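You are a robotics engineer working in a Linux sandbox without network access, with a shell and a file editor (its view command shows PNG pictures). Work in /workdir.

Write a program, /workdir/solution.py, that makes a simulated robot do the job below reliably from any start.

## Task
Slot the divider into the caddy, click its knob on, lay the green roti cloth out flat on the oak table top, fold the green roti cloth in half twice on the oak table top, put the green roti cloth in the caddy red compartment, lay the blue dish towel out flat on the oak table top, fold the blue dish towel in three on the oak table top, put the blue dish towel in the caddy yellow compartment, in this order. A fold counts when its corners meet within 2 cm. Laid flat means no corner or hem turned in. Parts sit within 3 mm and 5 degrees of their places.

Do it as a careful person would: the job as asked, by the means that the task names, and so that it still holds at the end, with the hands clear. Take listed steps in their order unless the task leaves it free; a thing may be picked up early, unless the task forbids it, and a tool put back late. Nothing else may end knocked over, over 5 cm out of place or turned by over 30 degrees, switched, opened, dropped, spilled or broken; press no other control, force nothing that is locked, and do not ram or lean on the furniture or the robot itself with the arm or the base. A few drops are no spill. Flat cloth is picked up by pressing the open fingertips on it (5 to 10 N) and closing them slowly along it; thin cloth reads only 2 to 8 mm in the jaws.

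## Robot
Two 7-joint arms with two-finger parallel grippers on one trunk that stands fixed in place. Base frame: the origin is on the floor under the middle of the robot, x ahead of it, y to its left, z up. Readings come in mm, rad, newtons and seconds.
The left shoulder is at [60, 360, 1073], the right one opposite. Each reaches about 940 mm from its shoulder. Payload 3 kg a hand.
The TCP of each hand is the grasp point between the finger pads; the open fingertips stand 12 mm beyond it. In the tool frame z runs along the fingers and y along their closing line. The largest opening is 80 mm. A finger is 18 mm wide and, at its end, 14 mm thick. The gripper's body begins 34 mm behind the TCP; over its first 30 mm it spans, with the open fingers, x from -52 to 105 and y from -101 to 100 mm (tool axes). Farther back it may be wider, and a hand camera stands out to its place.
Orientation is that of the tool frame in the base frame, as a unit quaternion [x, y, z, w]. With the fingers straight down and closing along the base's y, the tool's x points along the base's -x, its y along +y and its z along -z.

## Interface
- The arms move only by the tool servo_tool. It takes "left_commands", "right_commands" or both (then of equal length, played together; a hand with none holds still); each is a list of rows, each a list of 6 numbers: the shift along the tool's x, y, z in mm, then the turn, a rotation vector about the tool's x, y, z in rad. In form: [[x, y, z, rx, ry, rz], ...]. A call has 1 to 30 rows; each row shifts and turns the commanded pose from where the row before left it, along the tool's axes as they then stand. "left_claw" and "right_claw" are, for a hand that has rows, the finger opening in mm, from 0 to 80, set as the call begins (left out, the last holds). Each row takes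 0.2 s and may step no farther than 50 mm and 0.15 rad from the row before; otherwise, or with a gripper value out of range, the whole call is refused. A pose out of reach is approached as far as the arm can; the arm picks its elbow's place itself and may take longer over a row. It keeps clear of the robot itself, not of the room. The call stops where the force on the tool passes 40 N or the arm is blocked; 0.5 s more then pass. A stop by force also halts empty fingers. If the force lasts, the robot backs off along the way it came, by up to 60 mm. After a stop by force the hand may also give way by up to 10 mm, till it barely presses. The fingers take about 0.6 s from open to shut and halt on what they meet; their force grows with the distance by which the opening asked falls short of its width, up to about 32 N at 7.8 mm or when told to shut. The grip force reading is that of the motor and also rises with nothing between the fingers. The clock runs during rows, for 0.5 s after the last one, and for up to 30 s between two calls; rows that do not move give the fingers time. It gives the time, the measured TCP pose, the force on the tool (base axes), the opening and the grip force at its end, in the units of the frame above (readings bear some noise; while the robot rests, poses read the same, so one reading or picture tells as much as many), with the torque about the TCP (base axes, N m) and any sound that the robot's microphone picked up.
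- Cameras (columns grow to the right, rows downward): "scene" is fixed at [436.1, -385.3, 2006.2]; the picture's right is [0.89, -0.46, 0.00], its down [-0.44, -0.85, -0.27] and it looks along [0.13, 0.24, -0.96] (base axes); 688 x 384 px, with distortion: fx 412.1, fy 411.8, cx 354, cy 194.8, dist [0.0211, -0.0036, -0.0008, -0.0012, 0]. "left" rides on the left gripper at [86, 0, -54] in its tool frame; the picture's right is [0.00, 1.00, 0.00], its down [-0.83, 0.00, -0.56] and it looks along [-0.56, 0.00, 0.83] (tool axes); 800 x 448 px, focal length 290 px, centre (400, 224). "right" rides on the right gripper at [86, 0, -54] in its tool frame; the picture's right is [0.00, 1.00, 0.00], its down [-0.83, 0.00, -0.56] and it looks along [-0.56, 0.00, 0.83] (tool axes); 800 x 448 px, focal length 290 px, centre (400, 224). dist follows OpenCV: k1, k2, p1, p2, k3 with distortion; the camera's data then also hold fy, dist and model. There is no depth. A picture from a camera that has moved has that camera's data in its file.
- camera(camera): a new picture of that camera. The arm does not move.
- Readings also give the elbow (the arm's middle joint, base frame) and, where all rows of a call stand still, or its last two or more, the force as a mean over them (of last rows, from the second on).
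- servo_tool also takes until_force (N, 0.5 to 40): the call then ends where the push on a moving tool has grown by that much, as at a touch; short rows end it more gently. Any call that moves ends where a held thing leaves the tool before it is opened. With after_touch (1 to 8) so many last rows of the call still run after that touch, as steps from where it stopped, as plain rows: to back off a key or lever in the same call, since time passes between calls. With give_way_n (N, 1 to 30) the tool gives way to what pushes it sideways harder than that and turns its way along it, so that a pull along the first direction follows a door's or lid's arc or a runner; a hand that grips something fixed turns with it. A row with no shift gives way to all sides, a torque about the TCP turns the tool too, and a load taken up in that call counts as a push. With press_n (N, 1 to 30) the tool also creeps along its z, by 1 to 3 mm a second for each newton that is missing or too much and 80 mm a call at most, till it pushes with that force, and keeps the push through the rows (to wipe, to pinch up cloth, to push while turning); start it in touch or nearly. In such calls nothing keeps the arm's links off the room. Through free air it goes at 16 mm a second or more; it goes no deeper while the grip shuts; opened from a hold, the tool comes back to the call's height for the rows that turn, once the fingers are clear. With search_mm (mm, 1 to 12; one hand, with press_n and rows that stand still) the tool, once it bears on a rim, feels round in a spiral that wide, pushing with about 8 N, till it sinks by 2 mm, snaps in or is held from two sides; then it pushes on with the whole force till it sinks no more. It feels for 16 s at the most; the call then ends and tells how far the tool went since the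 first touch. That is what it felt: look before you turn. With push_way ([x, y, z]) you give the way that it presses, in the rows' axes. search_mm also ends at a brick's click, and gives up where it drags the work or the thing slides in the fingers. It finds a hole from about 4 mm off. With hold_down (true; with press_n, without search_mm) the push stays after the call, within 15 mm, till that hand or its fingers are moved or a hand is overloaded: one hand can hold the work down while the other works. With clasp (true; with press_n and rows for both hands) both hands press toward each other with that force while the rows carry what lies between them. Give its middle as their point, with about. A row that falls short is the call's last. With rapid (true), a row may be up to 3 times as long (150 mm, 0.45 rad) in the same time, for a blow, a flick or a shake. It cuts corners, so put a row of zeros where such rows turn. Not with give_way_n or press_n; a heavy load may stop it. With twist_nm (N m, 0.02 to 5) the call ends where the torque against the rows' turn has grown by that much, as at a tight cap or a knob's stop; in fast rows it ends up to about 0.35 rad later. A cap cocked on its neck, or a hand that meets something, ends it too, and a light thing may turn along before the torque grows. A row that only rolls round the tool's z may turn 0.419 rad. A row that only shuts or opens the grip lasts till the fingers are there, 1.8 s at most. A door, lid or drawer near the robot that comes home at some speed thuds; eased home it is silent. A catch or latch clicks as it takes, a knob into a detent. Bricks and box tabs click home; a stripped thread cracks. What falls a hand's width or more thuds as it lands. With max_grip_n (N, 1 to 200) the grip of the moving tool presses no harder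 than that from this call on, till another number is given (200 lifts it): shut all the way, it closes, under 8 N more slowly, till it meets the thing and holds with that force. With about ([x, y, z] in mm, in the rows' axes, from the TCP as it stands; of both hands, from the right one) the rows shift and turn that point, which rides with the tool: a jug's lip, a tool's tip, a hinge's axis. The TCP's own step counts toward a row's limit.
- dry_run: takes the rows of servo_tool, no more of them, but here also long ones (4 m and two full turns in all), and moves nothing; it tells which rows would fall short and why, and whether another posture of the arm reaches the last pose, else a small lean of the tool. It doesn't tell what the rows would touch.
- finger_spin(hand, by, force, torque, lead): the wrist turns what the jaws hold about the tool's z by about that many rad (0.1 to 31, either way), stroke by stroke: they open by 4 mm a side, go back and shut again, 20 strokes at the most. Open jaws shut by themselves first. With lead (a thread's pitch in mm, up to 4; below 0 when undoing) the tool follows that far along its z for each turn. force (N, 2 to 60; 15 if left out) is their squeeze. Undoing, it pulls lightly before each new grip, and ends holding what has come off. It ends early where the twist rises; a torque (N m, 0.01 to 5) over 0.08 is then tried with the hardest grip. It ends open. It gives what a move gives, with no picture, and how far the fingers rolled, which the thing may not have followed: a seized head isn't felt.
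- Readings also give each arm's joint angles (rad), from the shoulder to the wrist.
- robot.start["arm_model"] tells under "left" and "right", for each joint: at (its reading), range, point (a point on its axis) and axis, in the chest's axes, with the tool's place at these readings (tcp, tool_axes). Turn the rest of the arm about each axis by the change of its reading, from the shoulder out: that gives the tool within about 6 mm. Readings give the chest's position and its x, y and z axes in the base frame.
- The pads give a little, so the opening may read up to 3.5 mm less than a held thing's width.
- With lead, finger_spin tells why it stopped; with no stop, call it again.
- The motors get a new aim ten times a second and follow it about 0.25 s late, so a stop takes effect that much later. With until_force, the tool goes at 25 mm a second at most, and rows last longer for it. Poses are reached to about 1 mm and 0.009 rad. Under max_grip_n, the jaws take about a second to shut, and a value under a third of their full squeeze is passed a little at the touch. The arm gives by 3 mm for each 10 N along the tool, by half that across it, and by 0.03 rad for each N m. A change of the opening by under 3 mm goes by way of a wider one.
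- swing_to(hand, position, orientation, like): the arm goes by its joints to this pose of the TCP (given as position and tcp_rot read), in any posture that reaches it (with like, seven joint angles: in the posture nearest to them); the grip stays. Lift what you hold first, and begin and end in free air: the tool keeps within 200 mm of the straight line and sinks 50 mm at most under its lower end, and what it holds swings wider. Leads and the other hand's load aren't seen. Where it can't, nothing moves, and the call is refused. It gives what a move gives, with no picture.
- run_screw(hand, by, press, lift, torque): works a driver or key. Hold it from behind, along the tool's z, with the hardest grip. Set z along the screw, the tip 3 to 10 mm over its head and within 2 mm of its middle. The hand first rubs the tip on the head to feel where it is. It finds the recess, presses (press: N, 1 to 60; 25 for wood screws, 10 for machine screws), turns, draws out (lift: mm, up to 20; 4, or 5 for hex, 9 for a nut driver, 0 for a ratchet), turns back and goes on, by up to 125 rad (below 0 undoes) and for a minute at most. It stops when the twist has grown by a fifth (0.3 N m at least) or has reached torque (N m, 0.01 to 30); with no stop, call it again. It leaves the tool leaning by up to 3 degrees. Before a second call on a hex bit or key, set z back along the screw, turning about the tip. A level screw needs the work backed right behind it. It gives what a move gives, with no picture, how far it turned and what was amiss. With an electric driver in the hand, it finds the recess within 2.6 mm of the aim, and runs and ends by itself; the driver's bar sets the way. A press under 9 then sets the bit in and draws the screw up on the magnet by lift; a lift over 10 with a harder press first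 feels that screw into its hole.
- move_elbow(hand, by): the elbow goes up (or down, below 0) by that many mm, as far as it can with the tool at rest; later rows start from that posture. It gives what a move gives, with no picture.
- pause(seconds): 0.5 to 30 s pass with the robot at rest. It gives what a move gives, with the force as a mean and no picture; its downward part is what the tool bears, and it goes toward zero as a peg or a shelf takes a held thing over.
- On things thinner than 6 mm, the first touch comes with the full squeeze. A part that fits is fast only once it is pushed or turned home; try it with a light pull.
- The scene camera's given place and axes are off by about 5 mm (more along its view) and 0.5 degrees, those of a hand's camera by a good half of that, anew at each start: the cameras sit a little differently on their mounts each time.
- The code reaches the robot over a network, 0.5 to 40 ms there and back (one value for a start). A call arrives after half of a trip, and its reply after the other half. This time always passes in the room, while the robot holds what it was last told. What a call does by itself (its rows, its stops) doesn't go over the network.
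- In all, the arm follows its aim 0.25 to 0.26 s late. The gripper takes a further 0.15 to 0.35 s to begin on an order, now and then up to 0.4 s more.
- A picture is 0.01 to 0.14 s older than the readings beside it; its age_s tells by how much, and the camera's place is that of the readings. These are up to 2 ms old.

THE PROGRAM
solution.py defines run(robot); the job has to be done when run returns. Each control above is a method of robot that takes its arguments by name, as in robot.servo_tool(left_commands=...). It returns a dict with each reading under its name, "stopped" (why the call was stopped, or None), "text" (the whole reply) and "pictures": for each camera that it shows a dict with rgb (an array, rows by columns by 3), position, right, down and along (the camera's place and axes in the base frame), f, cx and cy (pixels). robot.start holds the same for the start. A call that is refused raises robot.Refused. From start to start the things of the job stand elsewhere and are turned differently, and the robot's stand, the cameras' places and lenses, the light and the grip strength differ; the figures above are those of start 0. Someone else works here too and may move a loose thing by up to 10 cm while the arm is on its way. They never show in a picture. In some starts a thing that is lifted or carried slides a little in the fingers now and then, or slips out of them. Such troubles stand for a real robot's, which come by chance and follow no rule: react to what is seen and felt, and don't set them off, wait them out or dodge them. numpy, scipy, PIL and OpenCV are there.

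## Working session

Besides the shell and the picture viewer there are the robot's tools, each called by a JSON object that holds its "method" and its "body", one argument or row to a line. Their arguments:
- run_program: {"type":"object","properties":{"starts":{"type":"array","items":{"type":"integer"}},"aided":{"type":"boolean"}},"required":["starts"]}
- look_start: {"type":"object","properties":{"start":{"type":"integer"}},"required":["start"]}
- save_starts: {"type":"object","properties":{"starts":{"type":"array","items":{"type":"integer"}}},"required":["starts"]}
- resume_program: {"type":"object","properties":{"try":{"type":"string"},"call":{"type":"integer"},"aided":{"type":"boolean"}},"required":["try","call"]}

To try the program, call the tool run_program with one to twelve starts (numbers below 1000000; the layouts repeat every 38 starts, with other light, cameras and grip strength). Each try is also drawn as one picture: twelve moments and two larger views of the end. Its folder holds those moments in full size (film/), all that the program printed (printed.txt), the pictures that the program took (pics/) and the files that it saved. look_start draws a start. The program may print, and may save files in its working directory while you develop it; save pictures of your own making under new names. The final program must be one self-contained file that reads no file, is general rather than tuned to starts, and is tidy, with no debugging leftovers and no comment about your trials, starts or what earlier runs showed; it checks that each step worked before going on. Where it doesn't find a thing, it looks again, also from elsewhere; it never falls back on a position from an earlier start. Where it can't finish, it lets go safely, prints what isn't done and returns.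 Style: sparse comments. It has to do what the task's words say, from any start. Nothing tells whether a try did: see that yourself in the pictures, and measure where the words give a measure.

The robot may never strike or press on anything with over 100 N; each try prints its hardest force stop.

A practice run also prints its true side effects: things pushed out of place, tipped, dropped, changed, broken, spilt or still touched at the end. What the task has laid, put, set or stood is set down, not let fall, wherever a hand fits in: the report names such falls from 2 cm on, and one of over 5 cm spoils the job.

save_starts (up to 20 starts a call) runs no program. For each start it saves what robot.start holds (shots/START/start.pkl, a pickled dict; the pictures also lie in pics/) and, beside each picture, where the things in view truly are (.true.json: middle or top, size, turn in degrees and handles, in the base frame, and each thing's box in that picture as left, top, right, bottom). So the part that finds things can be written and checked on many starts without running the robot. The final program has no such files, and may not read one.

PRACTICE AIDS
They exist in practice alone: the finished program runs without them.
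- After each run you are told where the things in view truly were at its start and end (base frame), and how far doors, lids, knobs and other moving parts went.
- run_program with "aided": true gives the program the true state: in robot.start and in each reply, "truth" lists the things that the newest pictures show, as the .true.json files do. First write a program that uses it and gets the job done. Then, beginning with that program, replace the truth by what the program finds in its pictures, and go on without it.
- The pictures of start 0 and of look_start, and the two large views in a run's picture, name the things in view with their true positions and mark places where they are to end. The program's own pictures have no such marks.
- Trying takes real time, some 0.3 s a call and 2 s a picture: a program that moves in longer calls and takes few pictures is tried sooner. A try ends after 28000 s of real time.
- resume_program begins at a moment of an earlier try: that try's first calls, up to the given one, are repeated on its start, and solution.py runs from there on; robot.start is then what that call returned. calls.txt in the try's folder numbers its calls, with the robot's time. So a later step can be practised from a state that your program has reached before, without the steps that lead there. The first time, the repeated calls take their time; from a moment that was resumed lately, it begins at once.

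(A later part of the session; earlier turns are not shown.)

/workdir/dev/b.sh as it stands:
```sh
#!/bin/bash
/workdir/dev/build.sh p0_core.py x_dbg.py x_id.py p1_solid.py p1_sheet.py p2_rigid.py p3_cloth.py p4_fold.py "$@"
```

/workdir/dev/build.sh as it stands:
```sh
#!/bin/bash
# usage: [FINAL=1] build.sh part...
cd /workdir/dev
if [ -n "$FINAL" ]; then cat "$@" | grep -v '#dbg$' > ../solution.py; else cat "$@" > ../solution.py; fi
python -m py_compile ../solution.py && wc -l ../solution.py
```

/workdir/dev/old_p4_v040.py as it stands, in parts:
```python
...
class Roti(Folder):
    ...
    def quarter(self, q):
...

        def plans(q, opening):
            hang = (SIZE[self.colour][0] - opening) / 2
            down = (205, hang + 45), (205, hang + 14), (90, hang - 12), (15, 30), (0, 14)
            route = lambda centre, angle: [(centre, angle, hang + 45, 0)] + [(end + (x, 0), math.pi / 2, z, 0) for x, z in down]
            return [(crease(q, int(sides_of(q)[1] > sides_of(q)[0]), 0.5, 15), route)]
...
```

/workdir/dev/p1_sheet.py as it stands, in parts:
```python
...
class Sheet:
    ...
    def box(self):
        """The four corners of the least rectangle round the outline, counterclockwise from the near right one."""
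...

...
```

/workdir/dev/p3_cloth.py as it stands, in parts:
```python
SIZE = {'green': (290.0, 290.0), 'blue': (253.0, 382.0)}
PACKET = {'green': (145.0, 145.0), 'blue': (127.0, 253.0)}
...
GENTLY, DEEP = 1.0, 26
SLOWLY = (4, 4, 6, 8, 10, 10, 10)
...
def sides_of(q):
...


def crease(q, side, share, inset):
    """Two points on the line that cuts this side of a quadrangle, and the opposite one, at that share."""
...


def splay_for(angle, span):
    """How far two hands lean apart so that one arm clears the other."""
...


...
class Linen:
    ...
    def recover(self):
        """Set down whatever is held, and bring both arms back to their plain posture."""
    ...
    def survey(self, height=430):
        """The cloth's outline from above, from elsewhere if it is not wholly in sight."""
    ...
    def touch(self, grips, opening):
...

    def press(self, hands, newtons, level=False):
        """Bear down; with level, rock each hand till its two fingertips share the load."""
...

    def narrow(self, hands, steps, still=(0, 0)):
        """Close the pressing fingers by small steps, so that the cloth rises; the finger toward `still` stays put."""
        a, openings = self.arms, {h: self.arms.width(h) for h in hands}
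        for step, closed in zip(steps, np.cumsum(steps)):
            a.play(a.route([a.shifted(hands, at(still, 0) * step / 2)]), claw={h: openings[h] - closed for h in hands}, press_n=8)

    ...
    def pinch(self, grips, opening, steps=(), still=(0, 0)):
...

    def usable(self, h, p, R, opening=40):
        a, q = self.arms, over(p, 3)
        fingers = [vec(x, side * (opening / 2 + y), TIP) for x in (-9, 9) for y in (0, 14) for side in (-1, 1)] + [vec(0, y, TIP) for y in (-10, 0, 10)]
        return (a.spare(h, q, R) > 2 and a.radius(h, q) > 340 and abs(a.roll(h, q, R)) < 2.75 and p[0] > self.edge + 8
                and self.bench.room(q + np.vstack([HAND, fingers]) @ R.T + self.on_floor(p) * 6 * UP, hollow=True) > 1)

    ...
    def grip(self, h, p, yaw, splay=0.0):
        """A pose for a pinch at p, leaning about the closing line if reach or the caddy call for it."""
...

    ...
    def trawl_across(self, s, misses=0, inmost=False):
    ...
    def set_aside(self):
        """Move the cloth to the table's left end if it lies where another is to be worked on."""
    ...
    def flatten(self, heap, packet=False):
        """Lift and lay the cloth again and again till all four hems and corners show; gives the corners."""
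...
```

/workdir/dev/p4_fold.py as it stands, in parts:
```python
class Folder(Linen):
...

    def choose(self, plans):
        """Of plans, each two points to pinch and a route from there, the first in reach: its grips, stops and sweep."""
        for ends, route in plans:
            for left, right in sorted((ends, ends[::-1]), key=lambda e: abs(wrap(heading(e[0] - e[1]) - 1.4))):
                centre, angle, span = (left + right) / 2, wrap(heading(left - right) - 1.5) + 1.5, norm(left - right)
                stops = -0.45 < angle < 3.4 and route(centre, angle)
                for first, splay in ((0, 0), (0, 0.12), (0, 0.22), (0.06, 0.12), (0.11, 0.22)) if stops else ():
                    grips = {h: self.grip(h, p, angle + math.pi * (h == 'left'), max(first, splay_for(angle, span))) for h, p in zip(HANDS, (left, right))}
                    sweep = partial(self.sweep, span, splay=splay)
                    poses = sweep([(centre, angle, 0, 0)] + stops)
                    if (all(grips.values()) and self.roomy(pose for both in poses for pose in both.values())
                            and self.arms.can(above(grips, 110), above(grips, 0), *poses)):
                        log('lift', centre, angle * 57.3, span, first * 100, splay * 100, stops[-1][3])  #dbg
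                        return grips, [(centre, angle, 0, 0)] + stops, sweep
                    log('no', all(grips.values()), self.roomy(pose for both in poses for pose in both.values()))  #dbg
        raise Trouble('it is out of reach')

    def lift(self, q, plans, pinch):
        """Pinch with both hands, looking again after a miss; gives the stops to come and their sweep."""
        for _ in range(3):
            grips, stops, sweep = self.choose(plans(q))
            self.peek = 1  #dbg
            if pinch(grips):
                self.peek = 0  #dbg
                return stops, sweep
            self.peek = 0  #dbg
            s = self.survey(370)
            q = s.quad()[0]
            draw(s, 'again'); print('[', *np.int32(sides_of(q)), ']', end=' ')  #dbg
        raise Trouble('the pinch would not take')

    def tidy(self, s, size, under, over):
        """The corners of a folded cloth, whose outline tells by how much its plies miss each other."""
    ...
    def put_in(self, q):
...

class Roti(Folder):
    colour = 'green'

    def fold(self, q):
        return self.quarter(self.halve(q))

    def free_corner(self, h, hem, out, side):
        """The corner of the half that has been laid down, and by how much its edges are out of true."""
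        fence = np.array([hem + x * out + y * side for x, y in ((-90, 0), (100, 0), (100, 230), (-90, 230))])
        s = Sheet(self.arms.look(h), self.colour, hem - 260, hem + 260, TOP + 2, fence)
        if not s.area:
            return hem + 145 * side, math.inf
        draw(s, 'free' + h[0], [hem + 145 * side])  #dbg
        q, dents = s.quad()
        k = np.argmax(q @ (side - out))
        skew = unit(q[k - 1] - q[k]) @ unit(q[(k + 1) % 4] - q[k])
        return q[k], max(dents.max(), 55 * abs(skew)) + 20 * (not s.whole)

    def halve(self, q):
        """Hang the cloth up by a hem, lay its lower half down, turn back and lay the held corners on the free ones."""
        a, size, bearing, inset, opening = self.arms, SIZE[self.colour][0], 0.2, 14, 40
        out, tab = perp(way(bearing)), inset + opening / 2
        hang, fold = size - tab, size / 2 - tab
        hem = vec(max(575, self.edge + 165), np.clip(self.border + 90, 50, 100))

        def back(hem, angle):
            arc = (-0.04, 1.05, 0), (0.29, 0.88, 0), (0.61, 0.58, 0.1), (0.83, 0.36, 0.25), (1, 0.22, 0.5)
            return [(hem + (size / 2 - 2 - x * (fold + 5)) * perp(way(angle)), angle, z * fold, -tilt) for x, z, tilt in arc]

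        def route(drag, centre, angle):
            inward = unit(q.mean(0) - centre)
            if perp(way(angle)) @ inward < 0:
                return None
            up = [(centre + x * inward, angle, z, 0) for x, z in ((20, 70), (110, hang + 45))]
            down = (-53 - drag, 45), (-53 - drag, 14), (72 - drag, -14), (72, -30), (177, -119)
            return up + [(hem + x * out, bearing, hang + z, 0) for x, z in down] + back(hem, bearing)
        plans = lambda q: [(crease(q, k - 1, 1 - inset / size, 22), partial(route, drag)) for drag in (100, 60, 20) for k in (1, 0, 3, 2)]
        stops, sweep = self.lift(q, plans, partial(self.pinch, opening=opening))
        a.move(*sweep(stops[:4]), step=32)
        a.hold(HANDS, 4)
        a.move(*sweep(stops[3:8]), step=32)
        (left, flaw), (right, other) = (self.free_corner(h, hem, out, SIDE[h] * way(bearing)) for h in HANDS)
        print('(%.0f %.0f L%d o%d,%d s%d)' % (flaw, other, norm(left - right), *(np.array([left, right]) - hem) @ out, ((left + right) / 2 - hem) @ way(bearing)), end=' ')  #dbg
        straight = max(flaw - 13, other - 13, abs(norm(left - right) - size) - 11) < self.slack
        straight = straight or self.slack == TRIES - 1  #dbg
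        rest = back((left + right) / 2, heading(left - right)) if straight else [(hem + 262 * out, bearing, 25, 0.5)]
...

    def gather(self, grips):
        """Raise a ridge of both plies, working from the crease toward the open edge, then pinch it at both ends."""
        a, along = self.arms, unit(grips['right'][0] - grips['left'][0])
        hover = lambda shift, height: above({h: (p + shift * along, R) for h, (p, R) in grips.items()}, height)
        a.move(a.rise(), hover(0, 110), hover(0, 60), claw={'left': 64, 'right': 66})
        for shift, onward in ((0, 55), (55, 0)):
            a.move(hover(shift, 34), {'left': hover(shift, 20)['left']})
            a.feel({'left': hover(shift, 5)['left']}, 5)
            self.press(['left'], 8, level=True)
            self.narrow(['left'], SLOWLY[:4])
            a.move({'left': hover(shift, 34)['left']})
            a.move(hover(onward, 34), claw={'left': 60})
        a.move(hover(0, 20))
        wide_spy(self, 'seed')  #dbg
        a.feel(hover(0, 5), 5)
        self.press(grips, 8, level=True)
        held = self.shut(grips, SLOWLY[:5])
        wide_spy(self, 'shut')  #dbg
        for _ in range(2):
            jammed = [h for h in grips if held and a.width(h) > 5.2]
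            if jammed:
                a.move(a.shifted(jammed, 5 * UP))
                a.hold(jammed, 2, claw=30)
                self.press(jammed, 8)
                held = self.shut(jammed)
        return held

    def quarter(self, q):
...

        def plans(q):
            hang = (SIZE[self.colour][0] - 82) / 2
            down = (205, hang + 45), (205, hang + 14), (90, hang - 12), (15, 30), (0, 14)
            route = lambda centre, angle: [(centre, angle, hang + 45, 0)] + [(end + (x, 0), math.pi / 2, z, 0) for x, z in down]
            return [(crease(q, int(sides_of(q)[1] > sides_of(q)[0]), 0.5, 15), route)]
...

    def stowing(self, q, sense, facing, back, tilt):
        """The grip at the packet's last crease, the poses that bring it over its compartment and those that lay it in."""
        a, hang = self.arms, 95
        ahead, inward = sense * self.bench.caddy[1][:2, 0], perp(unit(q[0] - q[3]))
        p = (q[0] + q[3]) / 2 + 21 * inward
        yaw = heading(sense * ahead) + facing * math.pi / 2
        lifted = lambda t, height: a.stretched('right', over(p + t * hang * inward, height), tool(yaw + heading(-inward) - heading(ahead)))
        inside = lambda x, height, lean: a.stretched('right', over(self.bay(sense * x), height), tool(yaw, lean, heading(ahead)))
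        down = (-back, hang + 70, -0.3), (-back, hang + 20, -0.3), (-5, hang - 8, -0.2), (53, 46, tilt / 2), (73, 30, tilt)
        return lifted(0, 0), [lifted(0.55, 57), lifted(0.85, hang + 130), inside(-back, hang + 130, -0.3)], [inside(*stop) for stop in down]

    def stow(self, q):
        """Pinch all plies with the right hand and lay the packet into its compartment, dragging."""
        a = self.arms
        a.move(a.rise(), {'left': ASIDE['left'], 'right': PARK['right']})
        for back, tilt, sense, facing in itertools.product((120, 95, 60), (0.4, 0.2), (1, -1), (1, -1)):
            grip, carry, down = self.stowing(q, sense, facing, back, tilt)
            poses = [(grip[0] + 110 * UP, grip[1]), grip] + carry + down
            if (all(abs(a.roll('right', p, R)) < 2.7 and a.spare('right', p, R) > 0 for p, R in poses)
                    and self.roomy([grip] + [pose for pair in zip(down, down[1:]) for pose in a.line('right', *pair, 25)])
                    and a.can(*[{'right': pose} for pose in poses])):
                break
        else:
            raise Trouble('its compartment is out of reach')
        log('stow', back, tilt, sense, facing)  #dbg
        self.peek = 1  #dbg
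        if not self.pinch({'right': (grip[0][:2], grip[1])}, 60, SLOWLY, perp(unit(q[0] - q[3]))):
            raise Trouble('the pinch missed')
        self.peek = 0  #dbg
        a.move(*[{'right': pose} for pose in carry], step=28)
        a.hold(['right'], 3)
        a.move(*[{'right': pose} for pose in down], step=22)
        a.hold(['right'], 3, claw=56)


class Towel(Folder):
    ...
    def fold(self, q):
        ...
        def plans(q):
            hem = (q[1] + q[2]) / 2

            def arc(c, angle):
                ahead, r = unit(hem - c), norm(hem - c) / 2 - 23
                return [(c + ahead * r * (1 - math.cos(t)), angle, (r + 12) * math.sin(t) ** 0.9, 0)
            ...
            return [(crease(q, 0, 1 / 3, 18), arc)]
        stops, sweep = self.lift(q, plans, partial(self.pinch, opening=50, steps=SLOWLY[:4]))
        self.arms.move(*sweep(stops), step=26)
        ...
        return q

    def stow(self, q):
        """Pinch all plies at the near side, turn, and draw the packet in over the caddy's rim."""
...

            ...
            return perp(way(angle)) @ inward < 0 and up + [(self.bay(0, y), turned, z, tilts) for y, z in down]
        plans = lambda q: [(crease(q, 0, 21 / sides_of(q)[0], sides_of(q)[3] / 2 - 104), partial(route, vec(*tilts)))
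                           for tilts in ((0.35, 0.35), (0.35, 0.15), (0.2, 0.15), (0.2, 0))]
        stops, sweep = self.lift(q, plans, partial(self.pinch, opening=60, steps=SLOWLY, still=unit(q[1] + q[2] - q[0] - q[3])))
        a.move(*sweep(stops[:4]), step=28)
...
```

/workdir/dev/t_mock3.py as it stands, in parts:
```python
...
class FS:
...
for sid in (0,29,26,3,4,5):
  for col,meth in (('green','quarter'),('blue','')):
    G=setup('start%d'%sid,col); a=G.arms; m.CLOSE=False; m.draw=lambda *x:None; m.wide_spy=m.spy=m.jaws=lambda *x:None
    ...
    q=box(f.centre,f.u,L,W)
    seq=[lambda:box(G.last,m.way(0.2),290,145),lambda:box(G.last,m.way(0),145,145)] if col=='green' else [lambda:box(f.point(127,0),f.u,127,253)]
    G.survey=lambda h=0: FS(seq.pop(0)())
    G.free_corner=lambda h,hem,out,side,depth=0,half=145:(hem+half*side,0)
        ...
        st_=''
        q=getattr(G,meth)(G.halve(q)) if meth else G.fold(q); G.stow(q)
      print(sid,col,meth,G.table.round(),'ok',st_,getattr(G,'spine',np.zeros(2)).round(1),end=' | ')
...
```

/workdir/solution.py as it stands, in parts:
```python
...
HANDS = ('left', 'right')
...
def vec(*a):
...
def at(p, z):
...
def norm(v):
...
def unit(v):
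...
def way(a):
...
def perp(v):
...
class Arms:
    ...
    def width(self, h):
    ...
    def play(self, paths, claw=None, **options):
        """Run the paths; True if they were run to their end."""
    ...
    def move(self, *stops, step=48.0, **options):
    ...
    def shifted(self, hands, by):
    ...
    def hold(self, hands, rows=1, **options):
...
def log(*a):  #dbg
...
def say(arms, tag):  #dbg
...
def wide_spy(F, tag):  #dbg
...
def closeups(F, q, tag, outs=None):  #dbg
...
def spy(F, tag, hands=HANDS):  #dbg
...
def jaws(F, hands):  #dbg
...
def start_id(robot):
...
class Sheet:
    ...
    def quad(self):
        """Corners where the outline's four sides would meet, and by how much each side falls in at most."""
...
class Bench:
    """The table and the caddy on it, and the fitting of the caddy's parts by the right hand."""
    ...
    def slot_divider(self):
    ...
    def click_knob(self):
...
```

View /workdir/view/a.png

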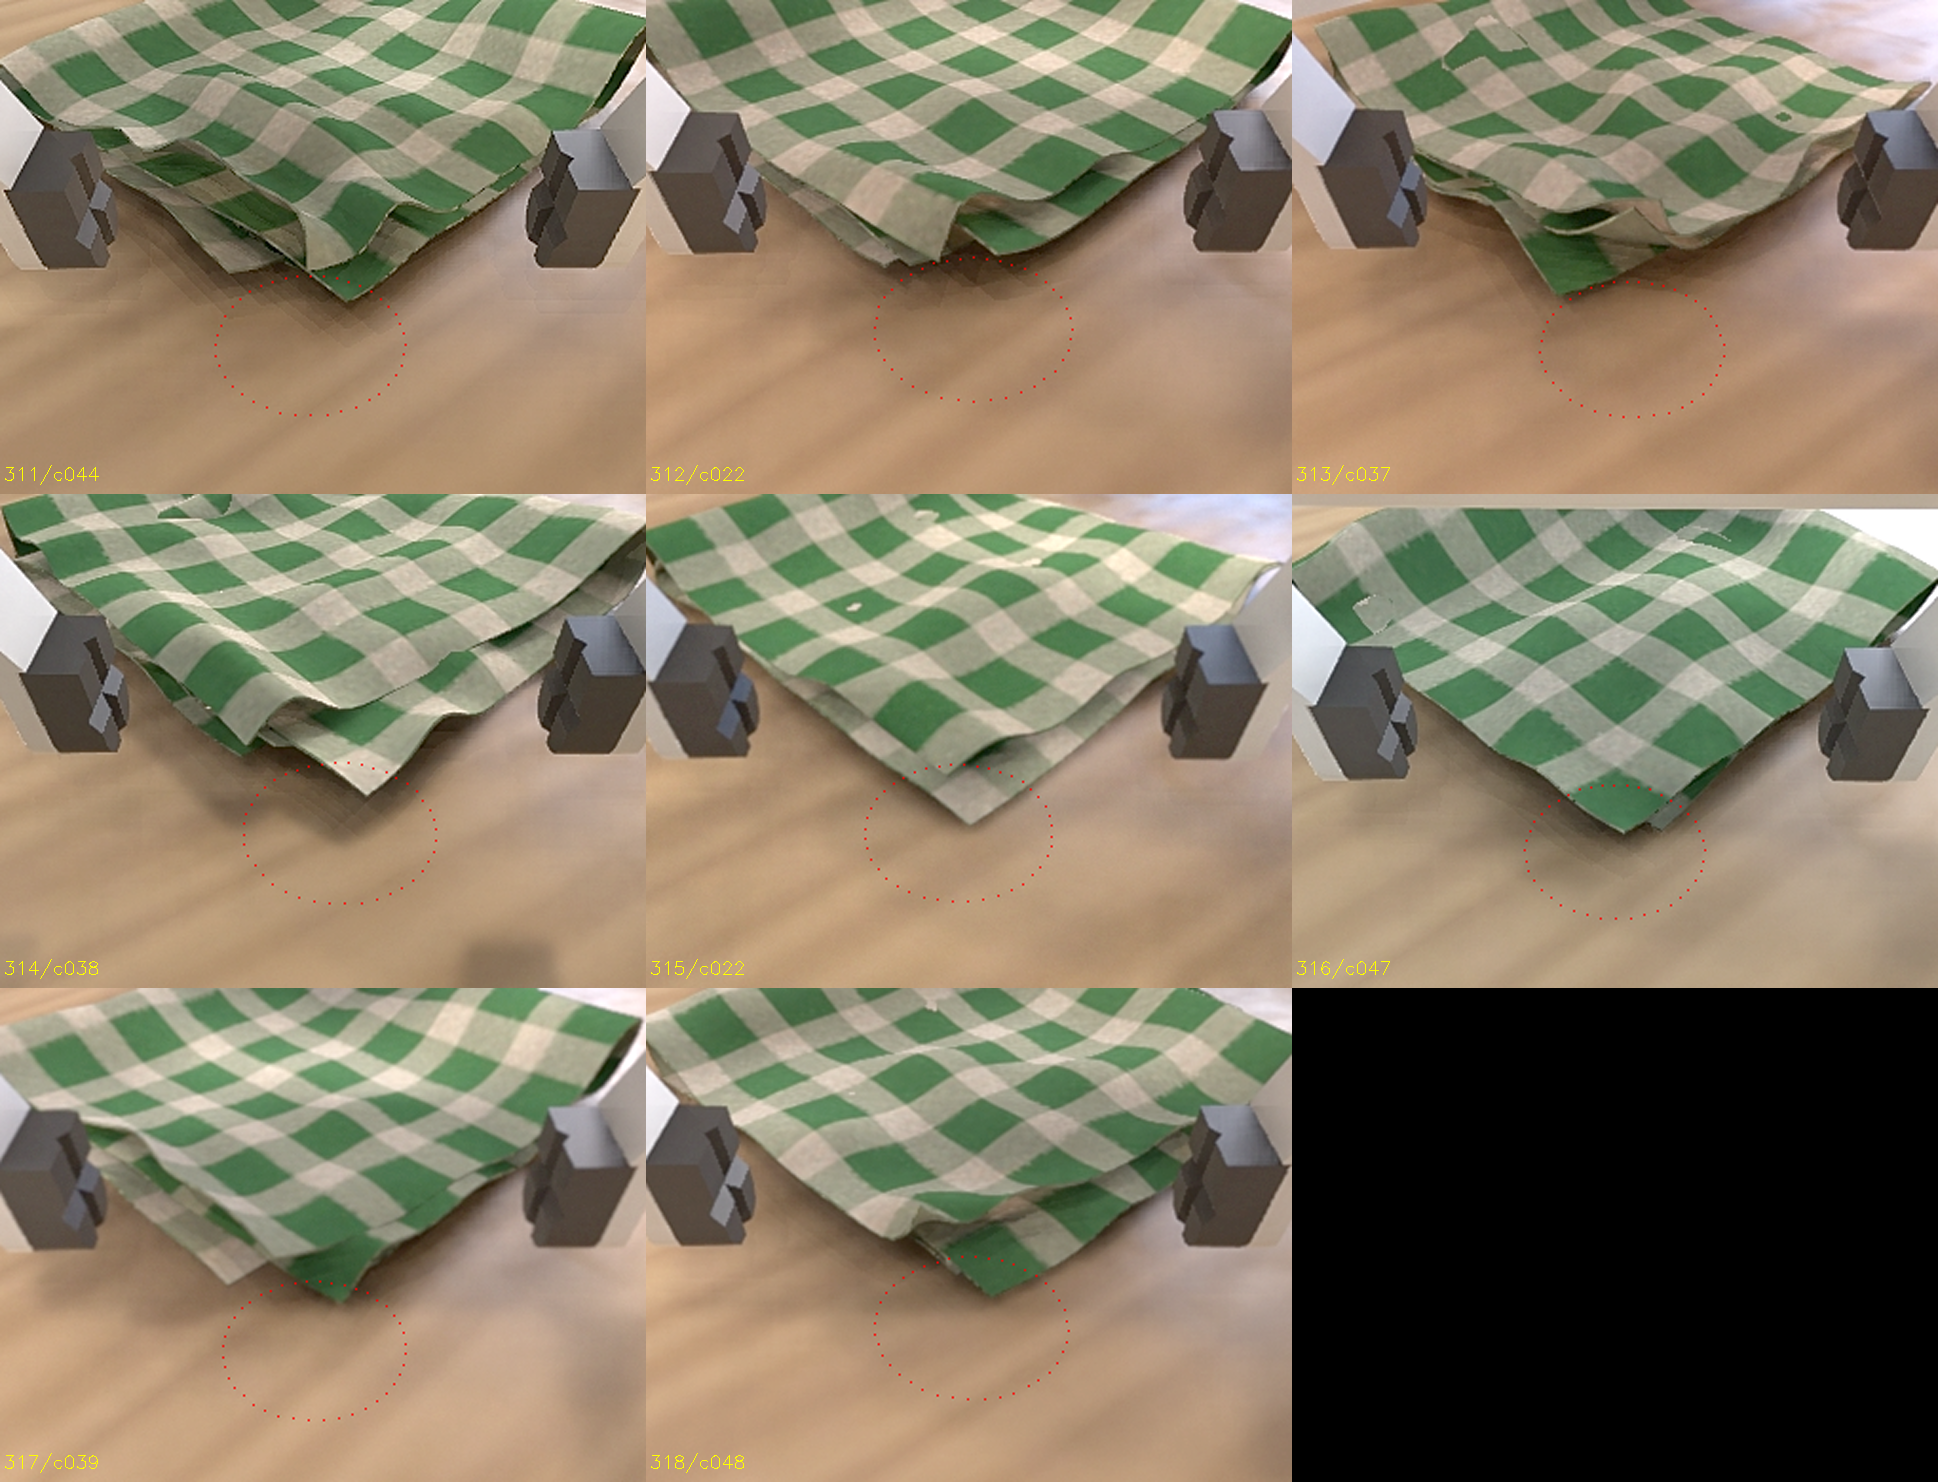

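```bash
cd /workdir; python - <<'E'
import glob,cv2,numpy as np
ims=[]
for d in sorted(glob.glob('runs/045_*')):
  for f in sorted(glob.glob(d+'/p*_hang_?.png')):
    im=cv2.imread(f); z=im[120:280,360:440].reshape(-1,3).astype(int)
    if np.mean(z[:,0]>z[:,1]+10)<0.2: continue
    im=im[20:340,335:465]; im=np.clip(255*(im/255.)**0.6,0,255).astype(np.uint8)
    im=cv2.resize(im,None,fx=2.5,fy=2.5,interpolation=cv2.INTER_CUBIC)
    cv2.putText(im,f[14:29],(3,790),0,0.6,(0,255,255),1); ims.append(im)
while len(ims)%6: ims.append(ims[0]*0)
cv2.imwrite('view/a.png',np.vstack([np.hstack(ims[i:i+6]) for i in range(0,len(ims),6)]))
E
```

```text
(no output)
```

View /workdir/view/a.png

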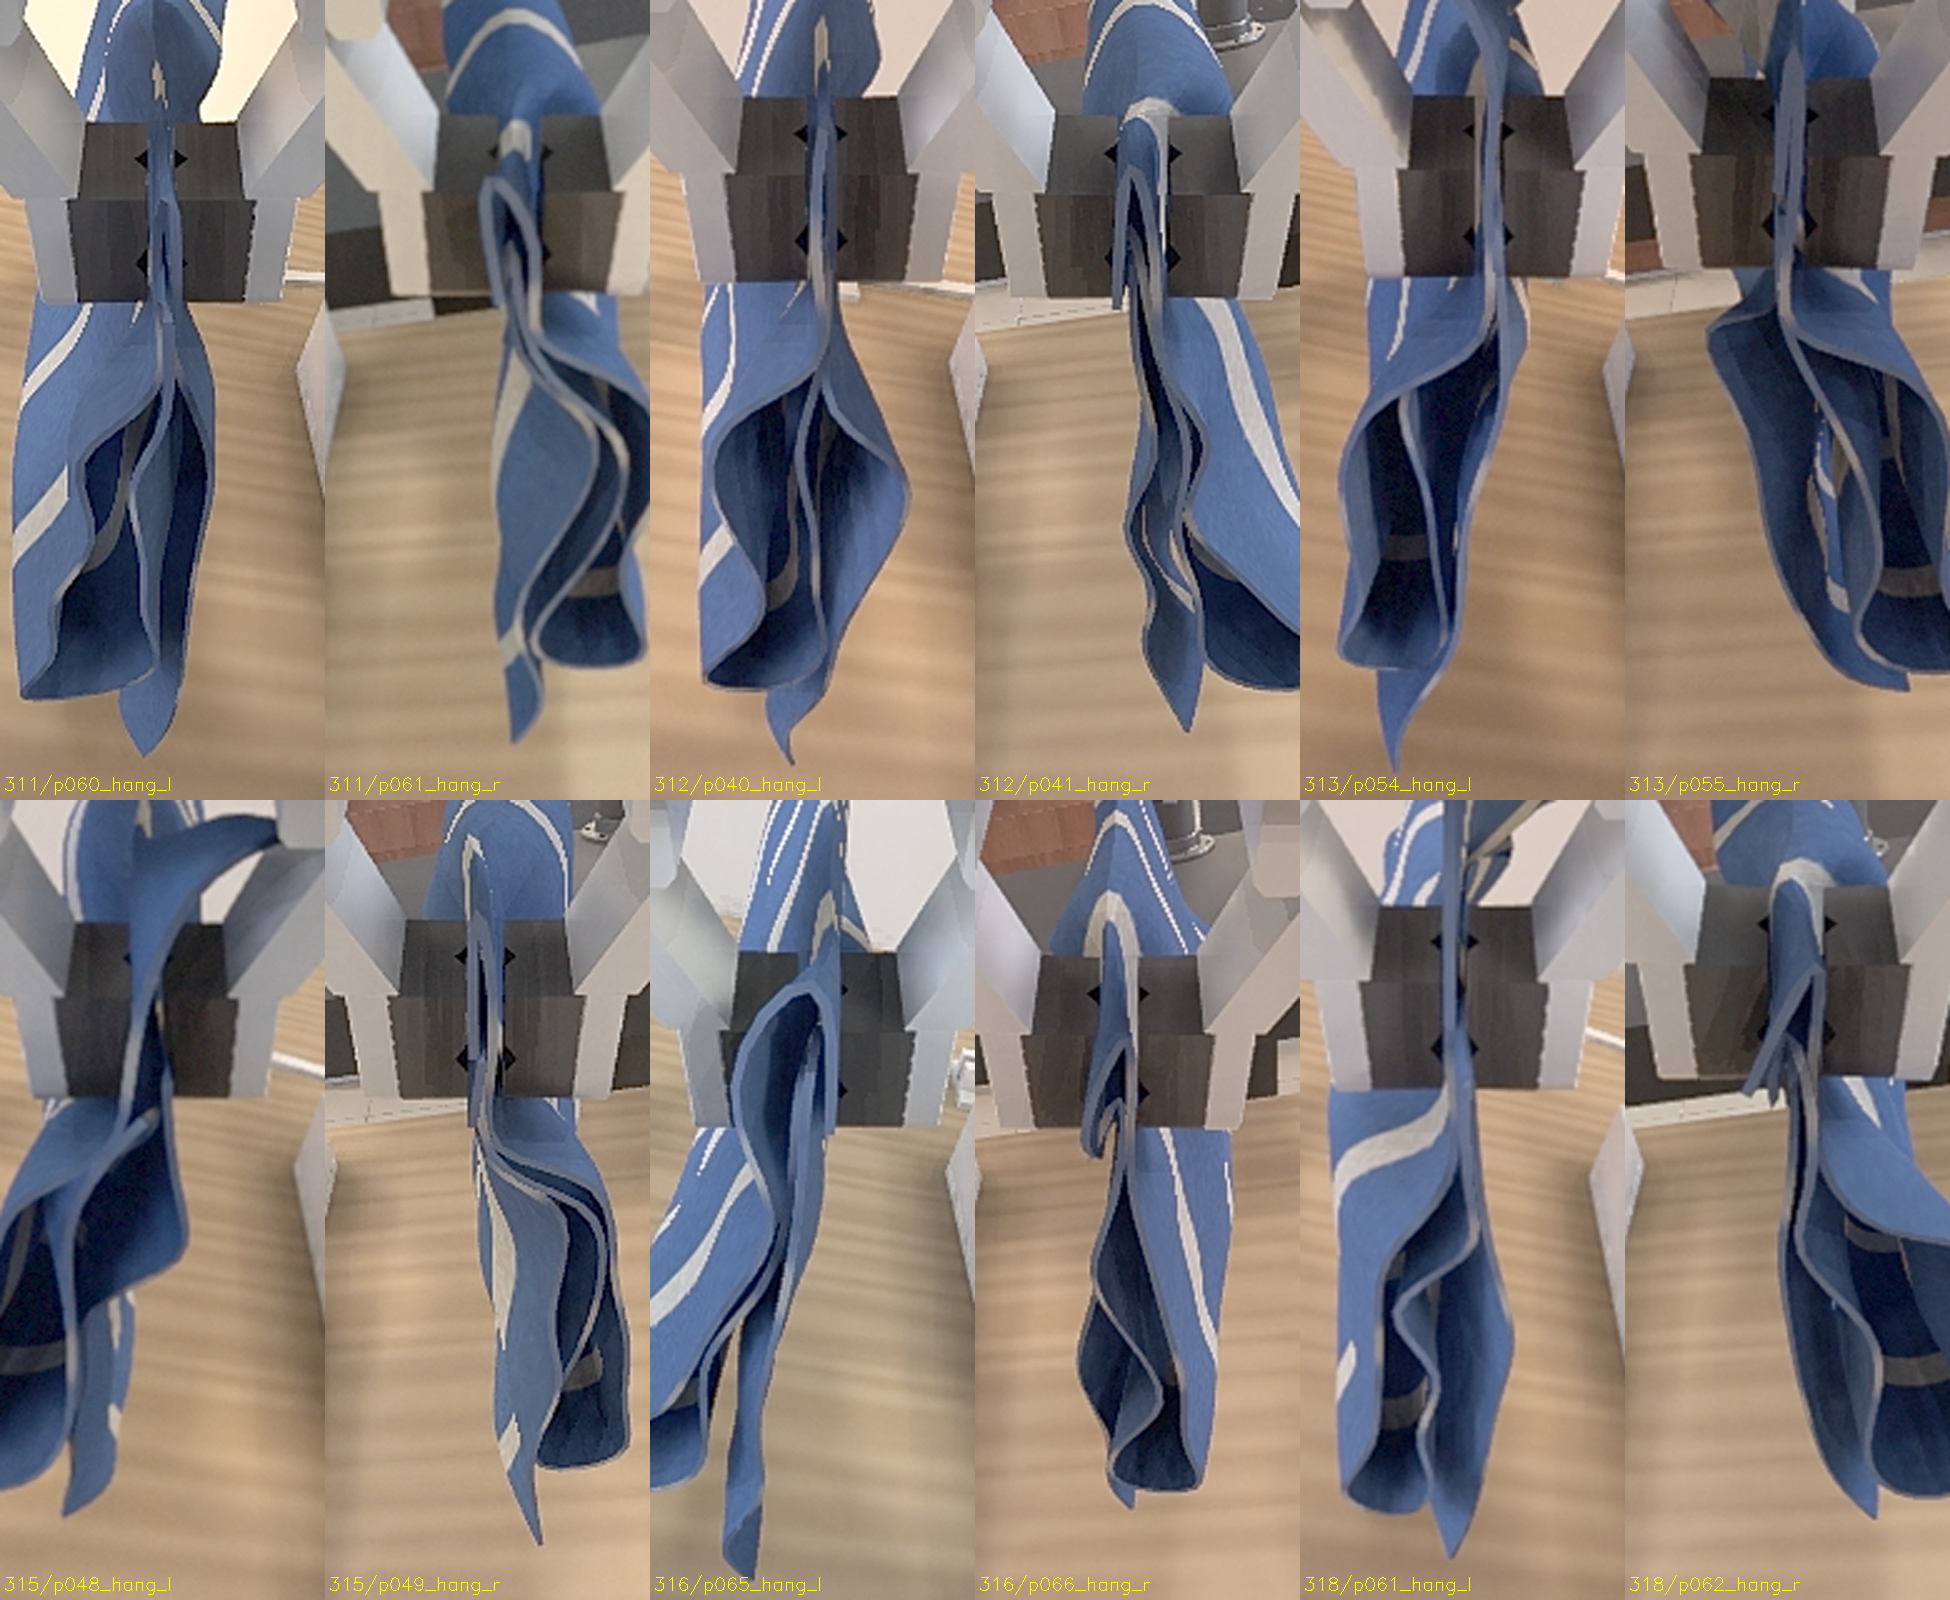

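```bash
cd /workdir; cp dev/p4_fold.py dev/old_p4_v045.py; cp dev/p3_cloth.py dev/old_p3_v045.py
python - <<'E'
import re
p='/workdir/dev/p4_fold.py'; s=open(p).read()
s=s.replace('''    def choose(self, plans):''','''    def choose(self, plans, lean):''')
s=s.replace('''                    grips = {h: self.grip(h, p, angle + math.pi * (h == 'left'), max(first, splay_for(angle, span))) for h, p in zip(HANDS, (left, right))}
                    sweep = partial(self.sweep, span, splay=splay)
''','''                    grips = {h: self.grip(h, p, angle + math.pi * (h == 'left'), max(first, lean, splay_for(angle, span))) for h, p in zip(HANDS, (left, right))}
                    sweep = partial(self.sweep, span, splay=max(splay, lean))
''')
s=s.replace('''    def lift(self, q, plans, pinch):
        """Pinch with both hands, looking again after a miss; gives the stops to come and their sweep."""
        for _ in range(3):
            grips, stops, sweep = self.choose(plans(q))
            self.peek = 1  #dbg
            if pinch(grips):
''','''    def lift(self, q, plans, openings, lean=0.0, **how):
        """Pinch with both hands, looking again after a miss; gives the stops to come and their sweep."""
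        for opening in openings:
            grips, stops, sweep = self.choose(plans(q, opening), lean)
            self.peek = 1  #dbg
            if self.pinch(grips, opening, **how):
''')
i=s.index("class Roti(Folder):"); j=s.index("    def stowing(self")
old=s[i:j]
h1=old[old.index("    def free_corner"):old.index("    def gather")]
h1=h1.replace("def halve(self, q):","def halve_h(self, q):").replace("plans = lambda q: [","plans = lambda q, opening: [").replace("self.lift(q, plans, partial(self.pinch, opening=opening))","self.lift(q, plans, (40, 40, 40))").replace("size / 2 - 2 - x * (fold + 5)","size / 2 - 2 - x * (fold - 1)")
h1=''.join(l+'  #dbg\n' if l.strip() and not l.endswith('#dbg') else l+'\n' for l in h1.split('\n')[:-1])
new='''class Roti(Folder):
    colour = 'green'

    def fold(self, q):
        self.mode = MODE(self); print('<' + self.mode + '>', end=' ')  #dbg
        if 'H' in self.mode: return self.quarter(self.halve_h(q))  #dbg
        return self.quarter(self.halve(q))

'''+h1+'''    def double(self, q, lines, end, bearing, **how):
        """Lift the cloth by a middle line and lay it down dragging, so that the crease comes to lie at end."""
        a, ahead = self.arms, perp(way(bearing))

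        def route(opening, uneven, centre, angle):
            hang = (SIZE[self.colour][0] - opening) / 2
            down = (250, hang + 35), (250, hang + 14), (120, hang - 20), (45, 30), (30, 14)
            if not uneven or perp(way(angle)) @ (q.mean(0) - centre) > 0:
                return [(centre, angle, hang + 35, 0)] + [(end - x * ahead, bearing, z, 0) for x, z in down]
        plans = lambda q, opening: [(ends, partial(route, opening, len(lines(q)) > 1)) for ends in lines(q)]
        stops, sweep = self.lift(q, plans, (62, 50, 68), steps=SLOWLY[:5], **how)
        wide_spy(self, 'shut')  #dbg
        a.move(*sweep(stops[:3]), step=26)
        a.hold(HANDS, 3)
        spy(self, 'hang')  #dbg
        a.move(*sweep(stops[2:]), step=26)
        a.hold(HANDS, 3, claw=70)
        self.last = end - 72 * ahead

    def halve(self, q):
        """The lower ply is left a little longer, so that the fingers can bear on both plies for the next fold."""
        end = vec(max(575, self.edge + 165), np.clip(self.border + 90, 50, 100)) + 145 * perp(way(0.2))
        self.double(q, lambda q: [crease(q, k, 0.514, 18) for k in (0, 2, 1, 3)], end, 0.2, thickest=5)
        return self.tidy(self.survey(370), (148, 290), 12, 14)

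    def quarter(self, q):
        end = vec(max(450, self.edge + 45), self.border + 70)
        self.double(q, lambda q: [crease(q, int(sides_of(q)[1] > sides_of(q)[0]), 0.5, 6)], end, math.pi / 2, thickest=6, lean=0.1
                    * ('F' not in self.mode)  #dbg
                    )
        s = self.survey(280)
        closeups(self, s.quad()[0], 'quarter', [vec(-1, 0), perp(way(0.2))])  #dbg
        return self.tidy(s, PACKET[self.colour], 12, 19)

'''
s=s[:i]+new+s[j:]
s=s.replace('''        def plans(q):
            hem = (q[1] + q[2]) / 2
''','''        def plans(q, opening):
            hem = (q[1] + q[2]) / 2
''').replace("norm(hem - c) / 2 - 23","(norm(hem - c) + 7 - opening) / 2")
s=s.replace("self.lift(q, plans, partial(self.pinch, opening=50, steps=SLOWLY[:4]))","self.lift(q, plans, (60, 48, 66), steps=SLOWLY[:5], thickest=5.5)")
s=s.replace("plans = lambda q: [(crease(q, 0, 21","plans = lambda q, opening: [(crease(q, 0, 21")
s=s.replace("self.lift(q, plans, partial(self.pinch, opening=60, steps=SLOWLY, still=unit(q[1] + q[2] - q[0] - q[3])))","self.lift(q, plans, (60, 60), steps=SLOWLY, still=unit(q[1] + q[2] - q[0] - q[3]))")
s=s.replace("self.pinch({'right': (grip[0][:2], grip[1])}, 60, SLOWLY, perp(unit(q[0] - q[3])))","self.pinch({'right': (grip[0][:2], grip[1])}, 60, SLOWLY, perp(unit(q[0] - q[3])))")
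open(p,'w').write(s)

p='/workdir/dev/p3_cloth.py'; s=open(p).read()
i=s.index("    def narrow(self"); j=s.index("    def usable(self")
s=s[:i]+'''    def pinch(self, grips, opening, steps=(), still=(0, 0), thickest=26):
        """Press on the cloth and close, first by small steps, in which the finger toward `still` stays put.
        True if each hand has a fold of cloth that is not wedged; else the fingers smooth it out again."""
        a = self.arms
        self.touch(grips, opening)
        self.press(grips, 8, level=bool(steps))
        if len(steps) == 5: wide_spy(self, 'seed')  #dbg
        for step, closed in zip(steps, np.cumsum(steps)):
            a.play(a.route([a.shifted(grips, at(still, 0) * step / 2)]), claw=opening - closed, press_n=8)
        for _ in range(2):
            if a.hold(grips, 3, claw=GENTLY, press_n=8):
                break
        say(a, 'pinch')  #dbg
        log('widths', opening, [a.width(h) for h in grips])  #dbg
        if getattr(self, 'peek', 0): jaws(self, grips); print('w', *[a.width(h) for h in grips], end=' ')  #dbg
        if all(GENTLY + 0.2 < a.width(h) < thickest for h in grips):
            return True
        print('MISS', end=' ')  #dbg
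        a.hold(grips, 4, claw=opening, press_n=6)
        return False

'''+s[j:]
open(p,'w').write(s)
E
cat > dev/x_n.py <<'E'


LIFTS, TRIES, CAP = 16, 9, 640
_n = [0]
def MODE(F):
    _n[0] += 1
    return ('C', 'H', 'C', 'CF')[(SID + _n[0] * 1) % 4]


def run(robot):
    global SID
    SID = start_id(robot)
    arms = Arms(robot)
    bench = Bench(arms)
    try:
        bench.survey(); bench.slot_divider(); bench.click_knob()
        roti, towel = Roti(bench), Towel(bench)
        roti.trawl_across(roti.survey())
        towel.set_aside()
        for k in range(9):
            roti.slack = 1
            flat = roti.flatten(k > 0, k > 0)
            try:
                roti.put_in(roti.fold(flat))
                print('t%d' % arms.read['clock'])
            except Trouble as e:
                print('REDO', e, 't%d' % arms.read['clock'])
                roti.recover()
            if arms.read['clock'] > CAP - 170: break
    except Capped: print('CAP')
    except (Trouble, robot.Refused) as reason:
        print('Not done', reason)
E
dev/b.sh x_n.py; grep -n "shut(\|narrow(" solution.py; sed -n '/^class Roti/,/def stowing/p' solution.py | grep -v '#dbg$'
```

```text
1714 ../solution.py
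class Roti(Folder):
    colour = 'green'

    def fold(self, q):
        return self.quarter(self.halve(q))





    def double(self, q, lines, end, bearing, **how):
        """Lift the cloth by a middle line and lay it down dragging, so that the crease comes to lie at end."""
        a, ahead = self.arms, perp(way(bearing))

        def route(opening, uneven, centre, angle):
            hang = (SIZE[self.colour][0] - opening) / 2
            down = (250, hang + 35), (250, hang + 14), (120, hang - 20), (45, 30), (30, 14)
            if not uneven or perp(way(angle)) @ (q.mean(0) - centre) > 0:
                return [(centre, angle, hang + 35, 0)] + [(end - x * ahead, bearing, z, 0) for x, z in down]
        plans = lambda q, opening: [(ends, partial(route, opening, len(lines(q)) > 1)) for ends in lines(q)]
        stops, sweep = self.lift(q, plans, (62, 50, 68), steps=SLOWLY[:5], **how)
        a.move(*sweep(stops[:3]), step=26)
        a.hold(HANDS, 3)
        a.move(*sweep(stops[2:]), step=26)
        a.hold(HANDS, 3, claw=70)
        self.last = end - 72 * ahead

    def halve(self, q):
        """The lower ply is left a little longer, so that the fingers can bear on both plies for the next fold."""
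        end = vec(max(575, self.edge + 165), np.clip(self.border + 90, 50, 100)) + 145 * perp(way(0.2))
        self.double(q, lambda q: [crease(q, k, 0.514, 18) for k in (0, 2, 1, 3)], end, 0.2, thickest=5)
        return self.tidy(self.survey(370), (148, 290), 12, 14)

    def quarter(self, q):
        end = vec(max(450, self.edge + 45), self.border + 70)
        self.double(q, lambda q: [crease(q, int(sides_of(q)[1] > sides_of(q)[0]), 0.5, 6)], end, math.pi / 2, thickest=6, lean=0.1
                    )
        s = self.survey(280)
        return self.tidy(s, PACKET[self.colour], 12, 19)

    def stowing(self, q, sense, facing, back, tilt):
```

```bash
cd /workdir; python - <<'E'
p='/workdir/dev/p4_fold.py'; s=open(p).read()
s=s.replace("def route(opening, uneven, centre, angle):","def route(q, opening, centre, angle):")
s=s.replace("if not uneven or perp(way(angle)) @ (q.mean(0) - centre) > 0:","if perp(way(angle)) @ (q.mean(0) - centre) > -1:")
s=s.replace("partial(route, opening, len(lines(q)) > 1))","partial(route, q, opening))")
s=s.replace("lambda q: [crease(q, int(sides_of(q)[1] > sides_of(q)[0]), 0.5, 6)]","lambda q: [crease(q, int(sides_of(q)[1] > sides_of(q)[0]), 0.5, 6)]")
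open(p,'w').write(s)
E
dev/b.sh x_n.py
python - <<'E'
s=open('/workdir/dev/t_mock3.py').read()
s=s.replace("q=getattr(G,meth)(G.halve(q)) if meth else G.fold(q); G.stow(q)","m.MODE=lambda F:MD; q=G.fold(q); G.stow(q)")
s=s.replace("for col,meth in (('green','quarter'),('blue','')):","for col,meth in (('green','C'),('green','H'),('blue','')):\n    MD=meth")
s=s.replace("G.survey=lambda h=0: FS(seq.pop(0)())","G.survey=lambda h=0: FS(seq.pop(0)()); m.closeups=lambda *x:None")
s=s.replace("lambda:box(G.last,m.way(0.2),290,145)","lambda:box(G.last,m.way(0.2),290,148)")
open('/workdir/dev/t_mock3.py','w').write(s)
E
python dev/t_mock3.py 2>&1 | tail -12; grep -h "^lift\|^no" log.txt dev/log.txt 2>/dev/null | tail -32
```

```text
1714 ../solution.py
0 green C [680. -50.] ok  [0. 0.] | 0 green H [680. -50.] ok  [0. 0.] | 0 blue  [680. -50.] ok  [0. 0.] | 
29 green C [780.   0.] ok  [0. 0.] | 29 green H [780.   0.] ok  [0. 0.] | 29 blue  [780.   0.] ok  [0. 0.] | 
26 green C [580. -50.] ok  [0. 0.] | 26 green H [580. -50.] ok  [0. 0.] | 26 blue  [580. -50.] ok  [0. 0.] | 
3 green C [730. -50.] ok  [0. 0.] | 3 green H [730. -50.] ok  [0. 0.] | 3 blue  [730. -50.] ok  [0. 0.] | 
4 green C [630.   0.] ok  [0. 0.] | 4 green H [630.   0.] ok  [0. 0.] | 4 blue  [630.   0.] ok  [0. 0.] | 
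5 green C [630.   0.] ok  [0. 0.] | 5 green H [630.   0.] ok  [0. 0.] | 5 blue  [630.   0.] ok  [0. 0.] | 
```

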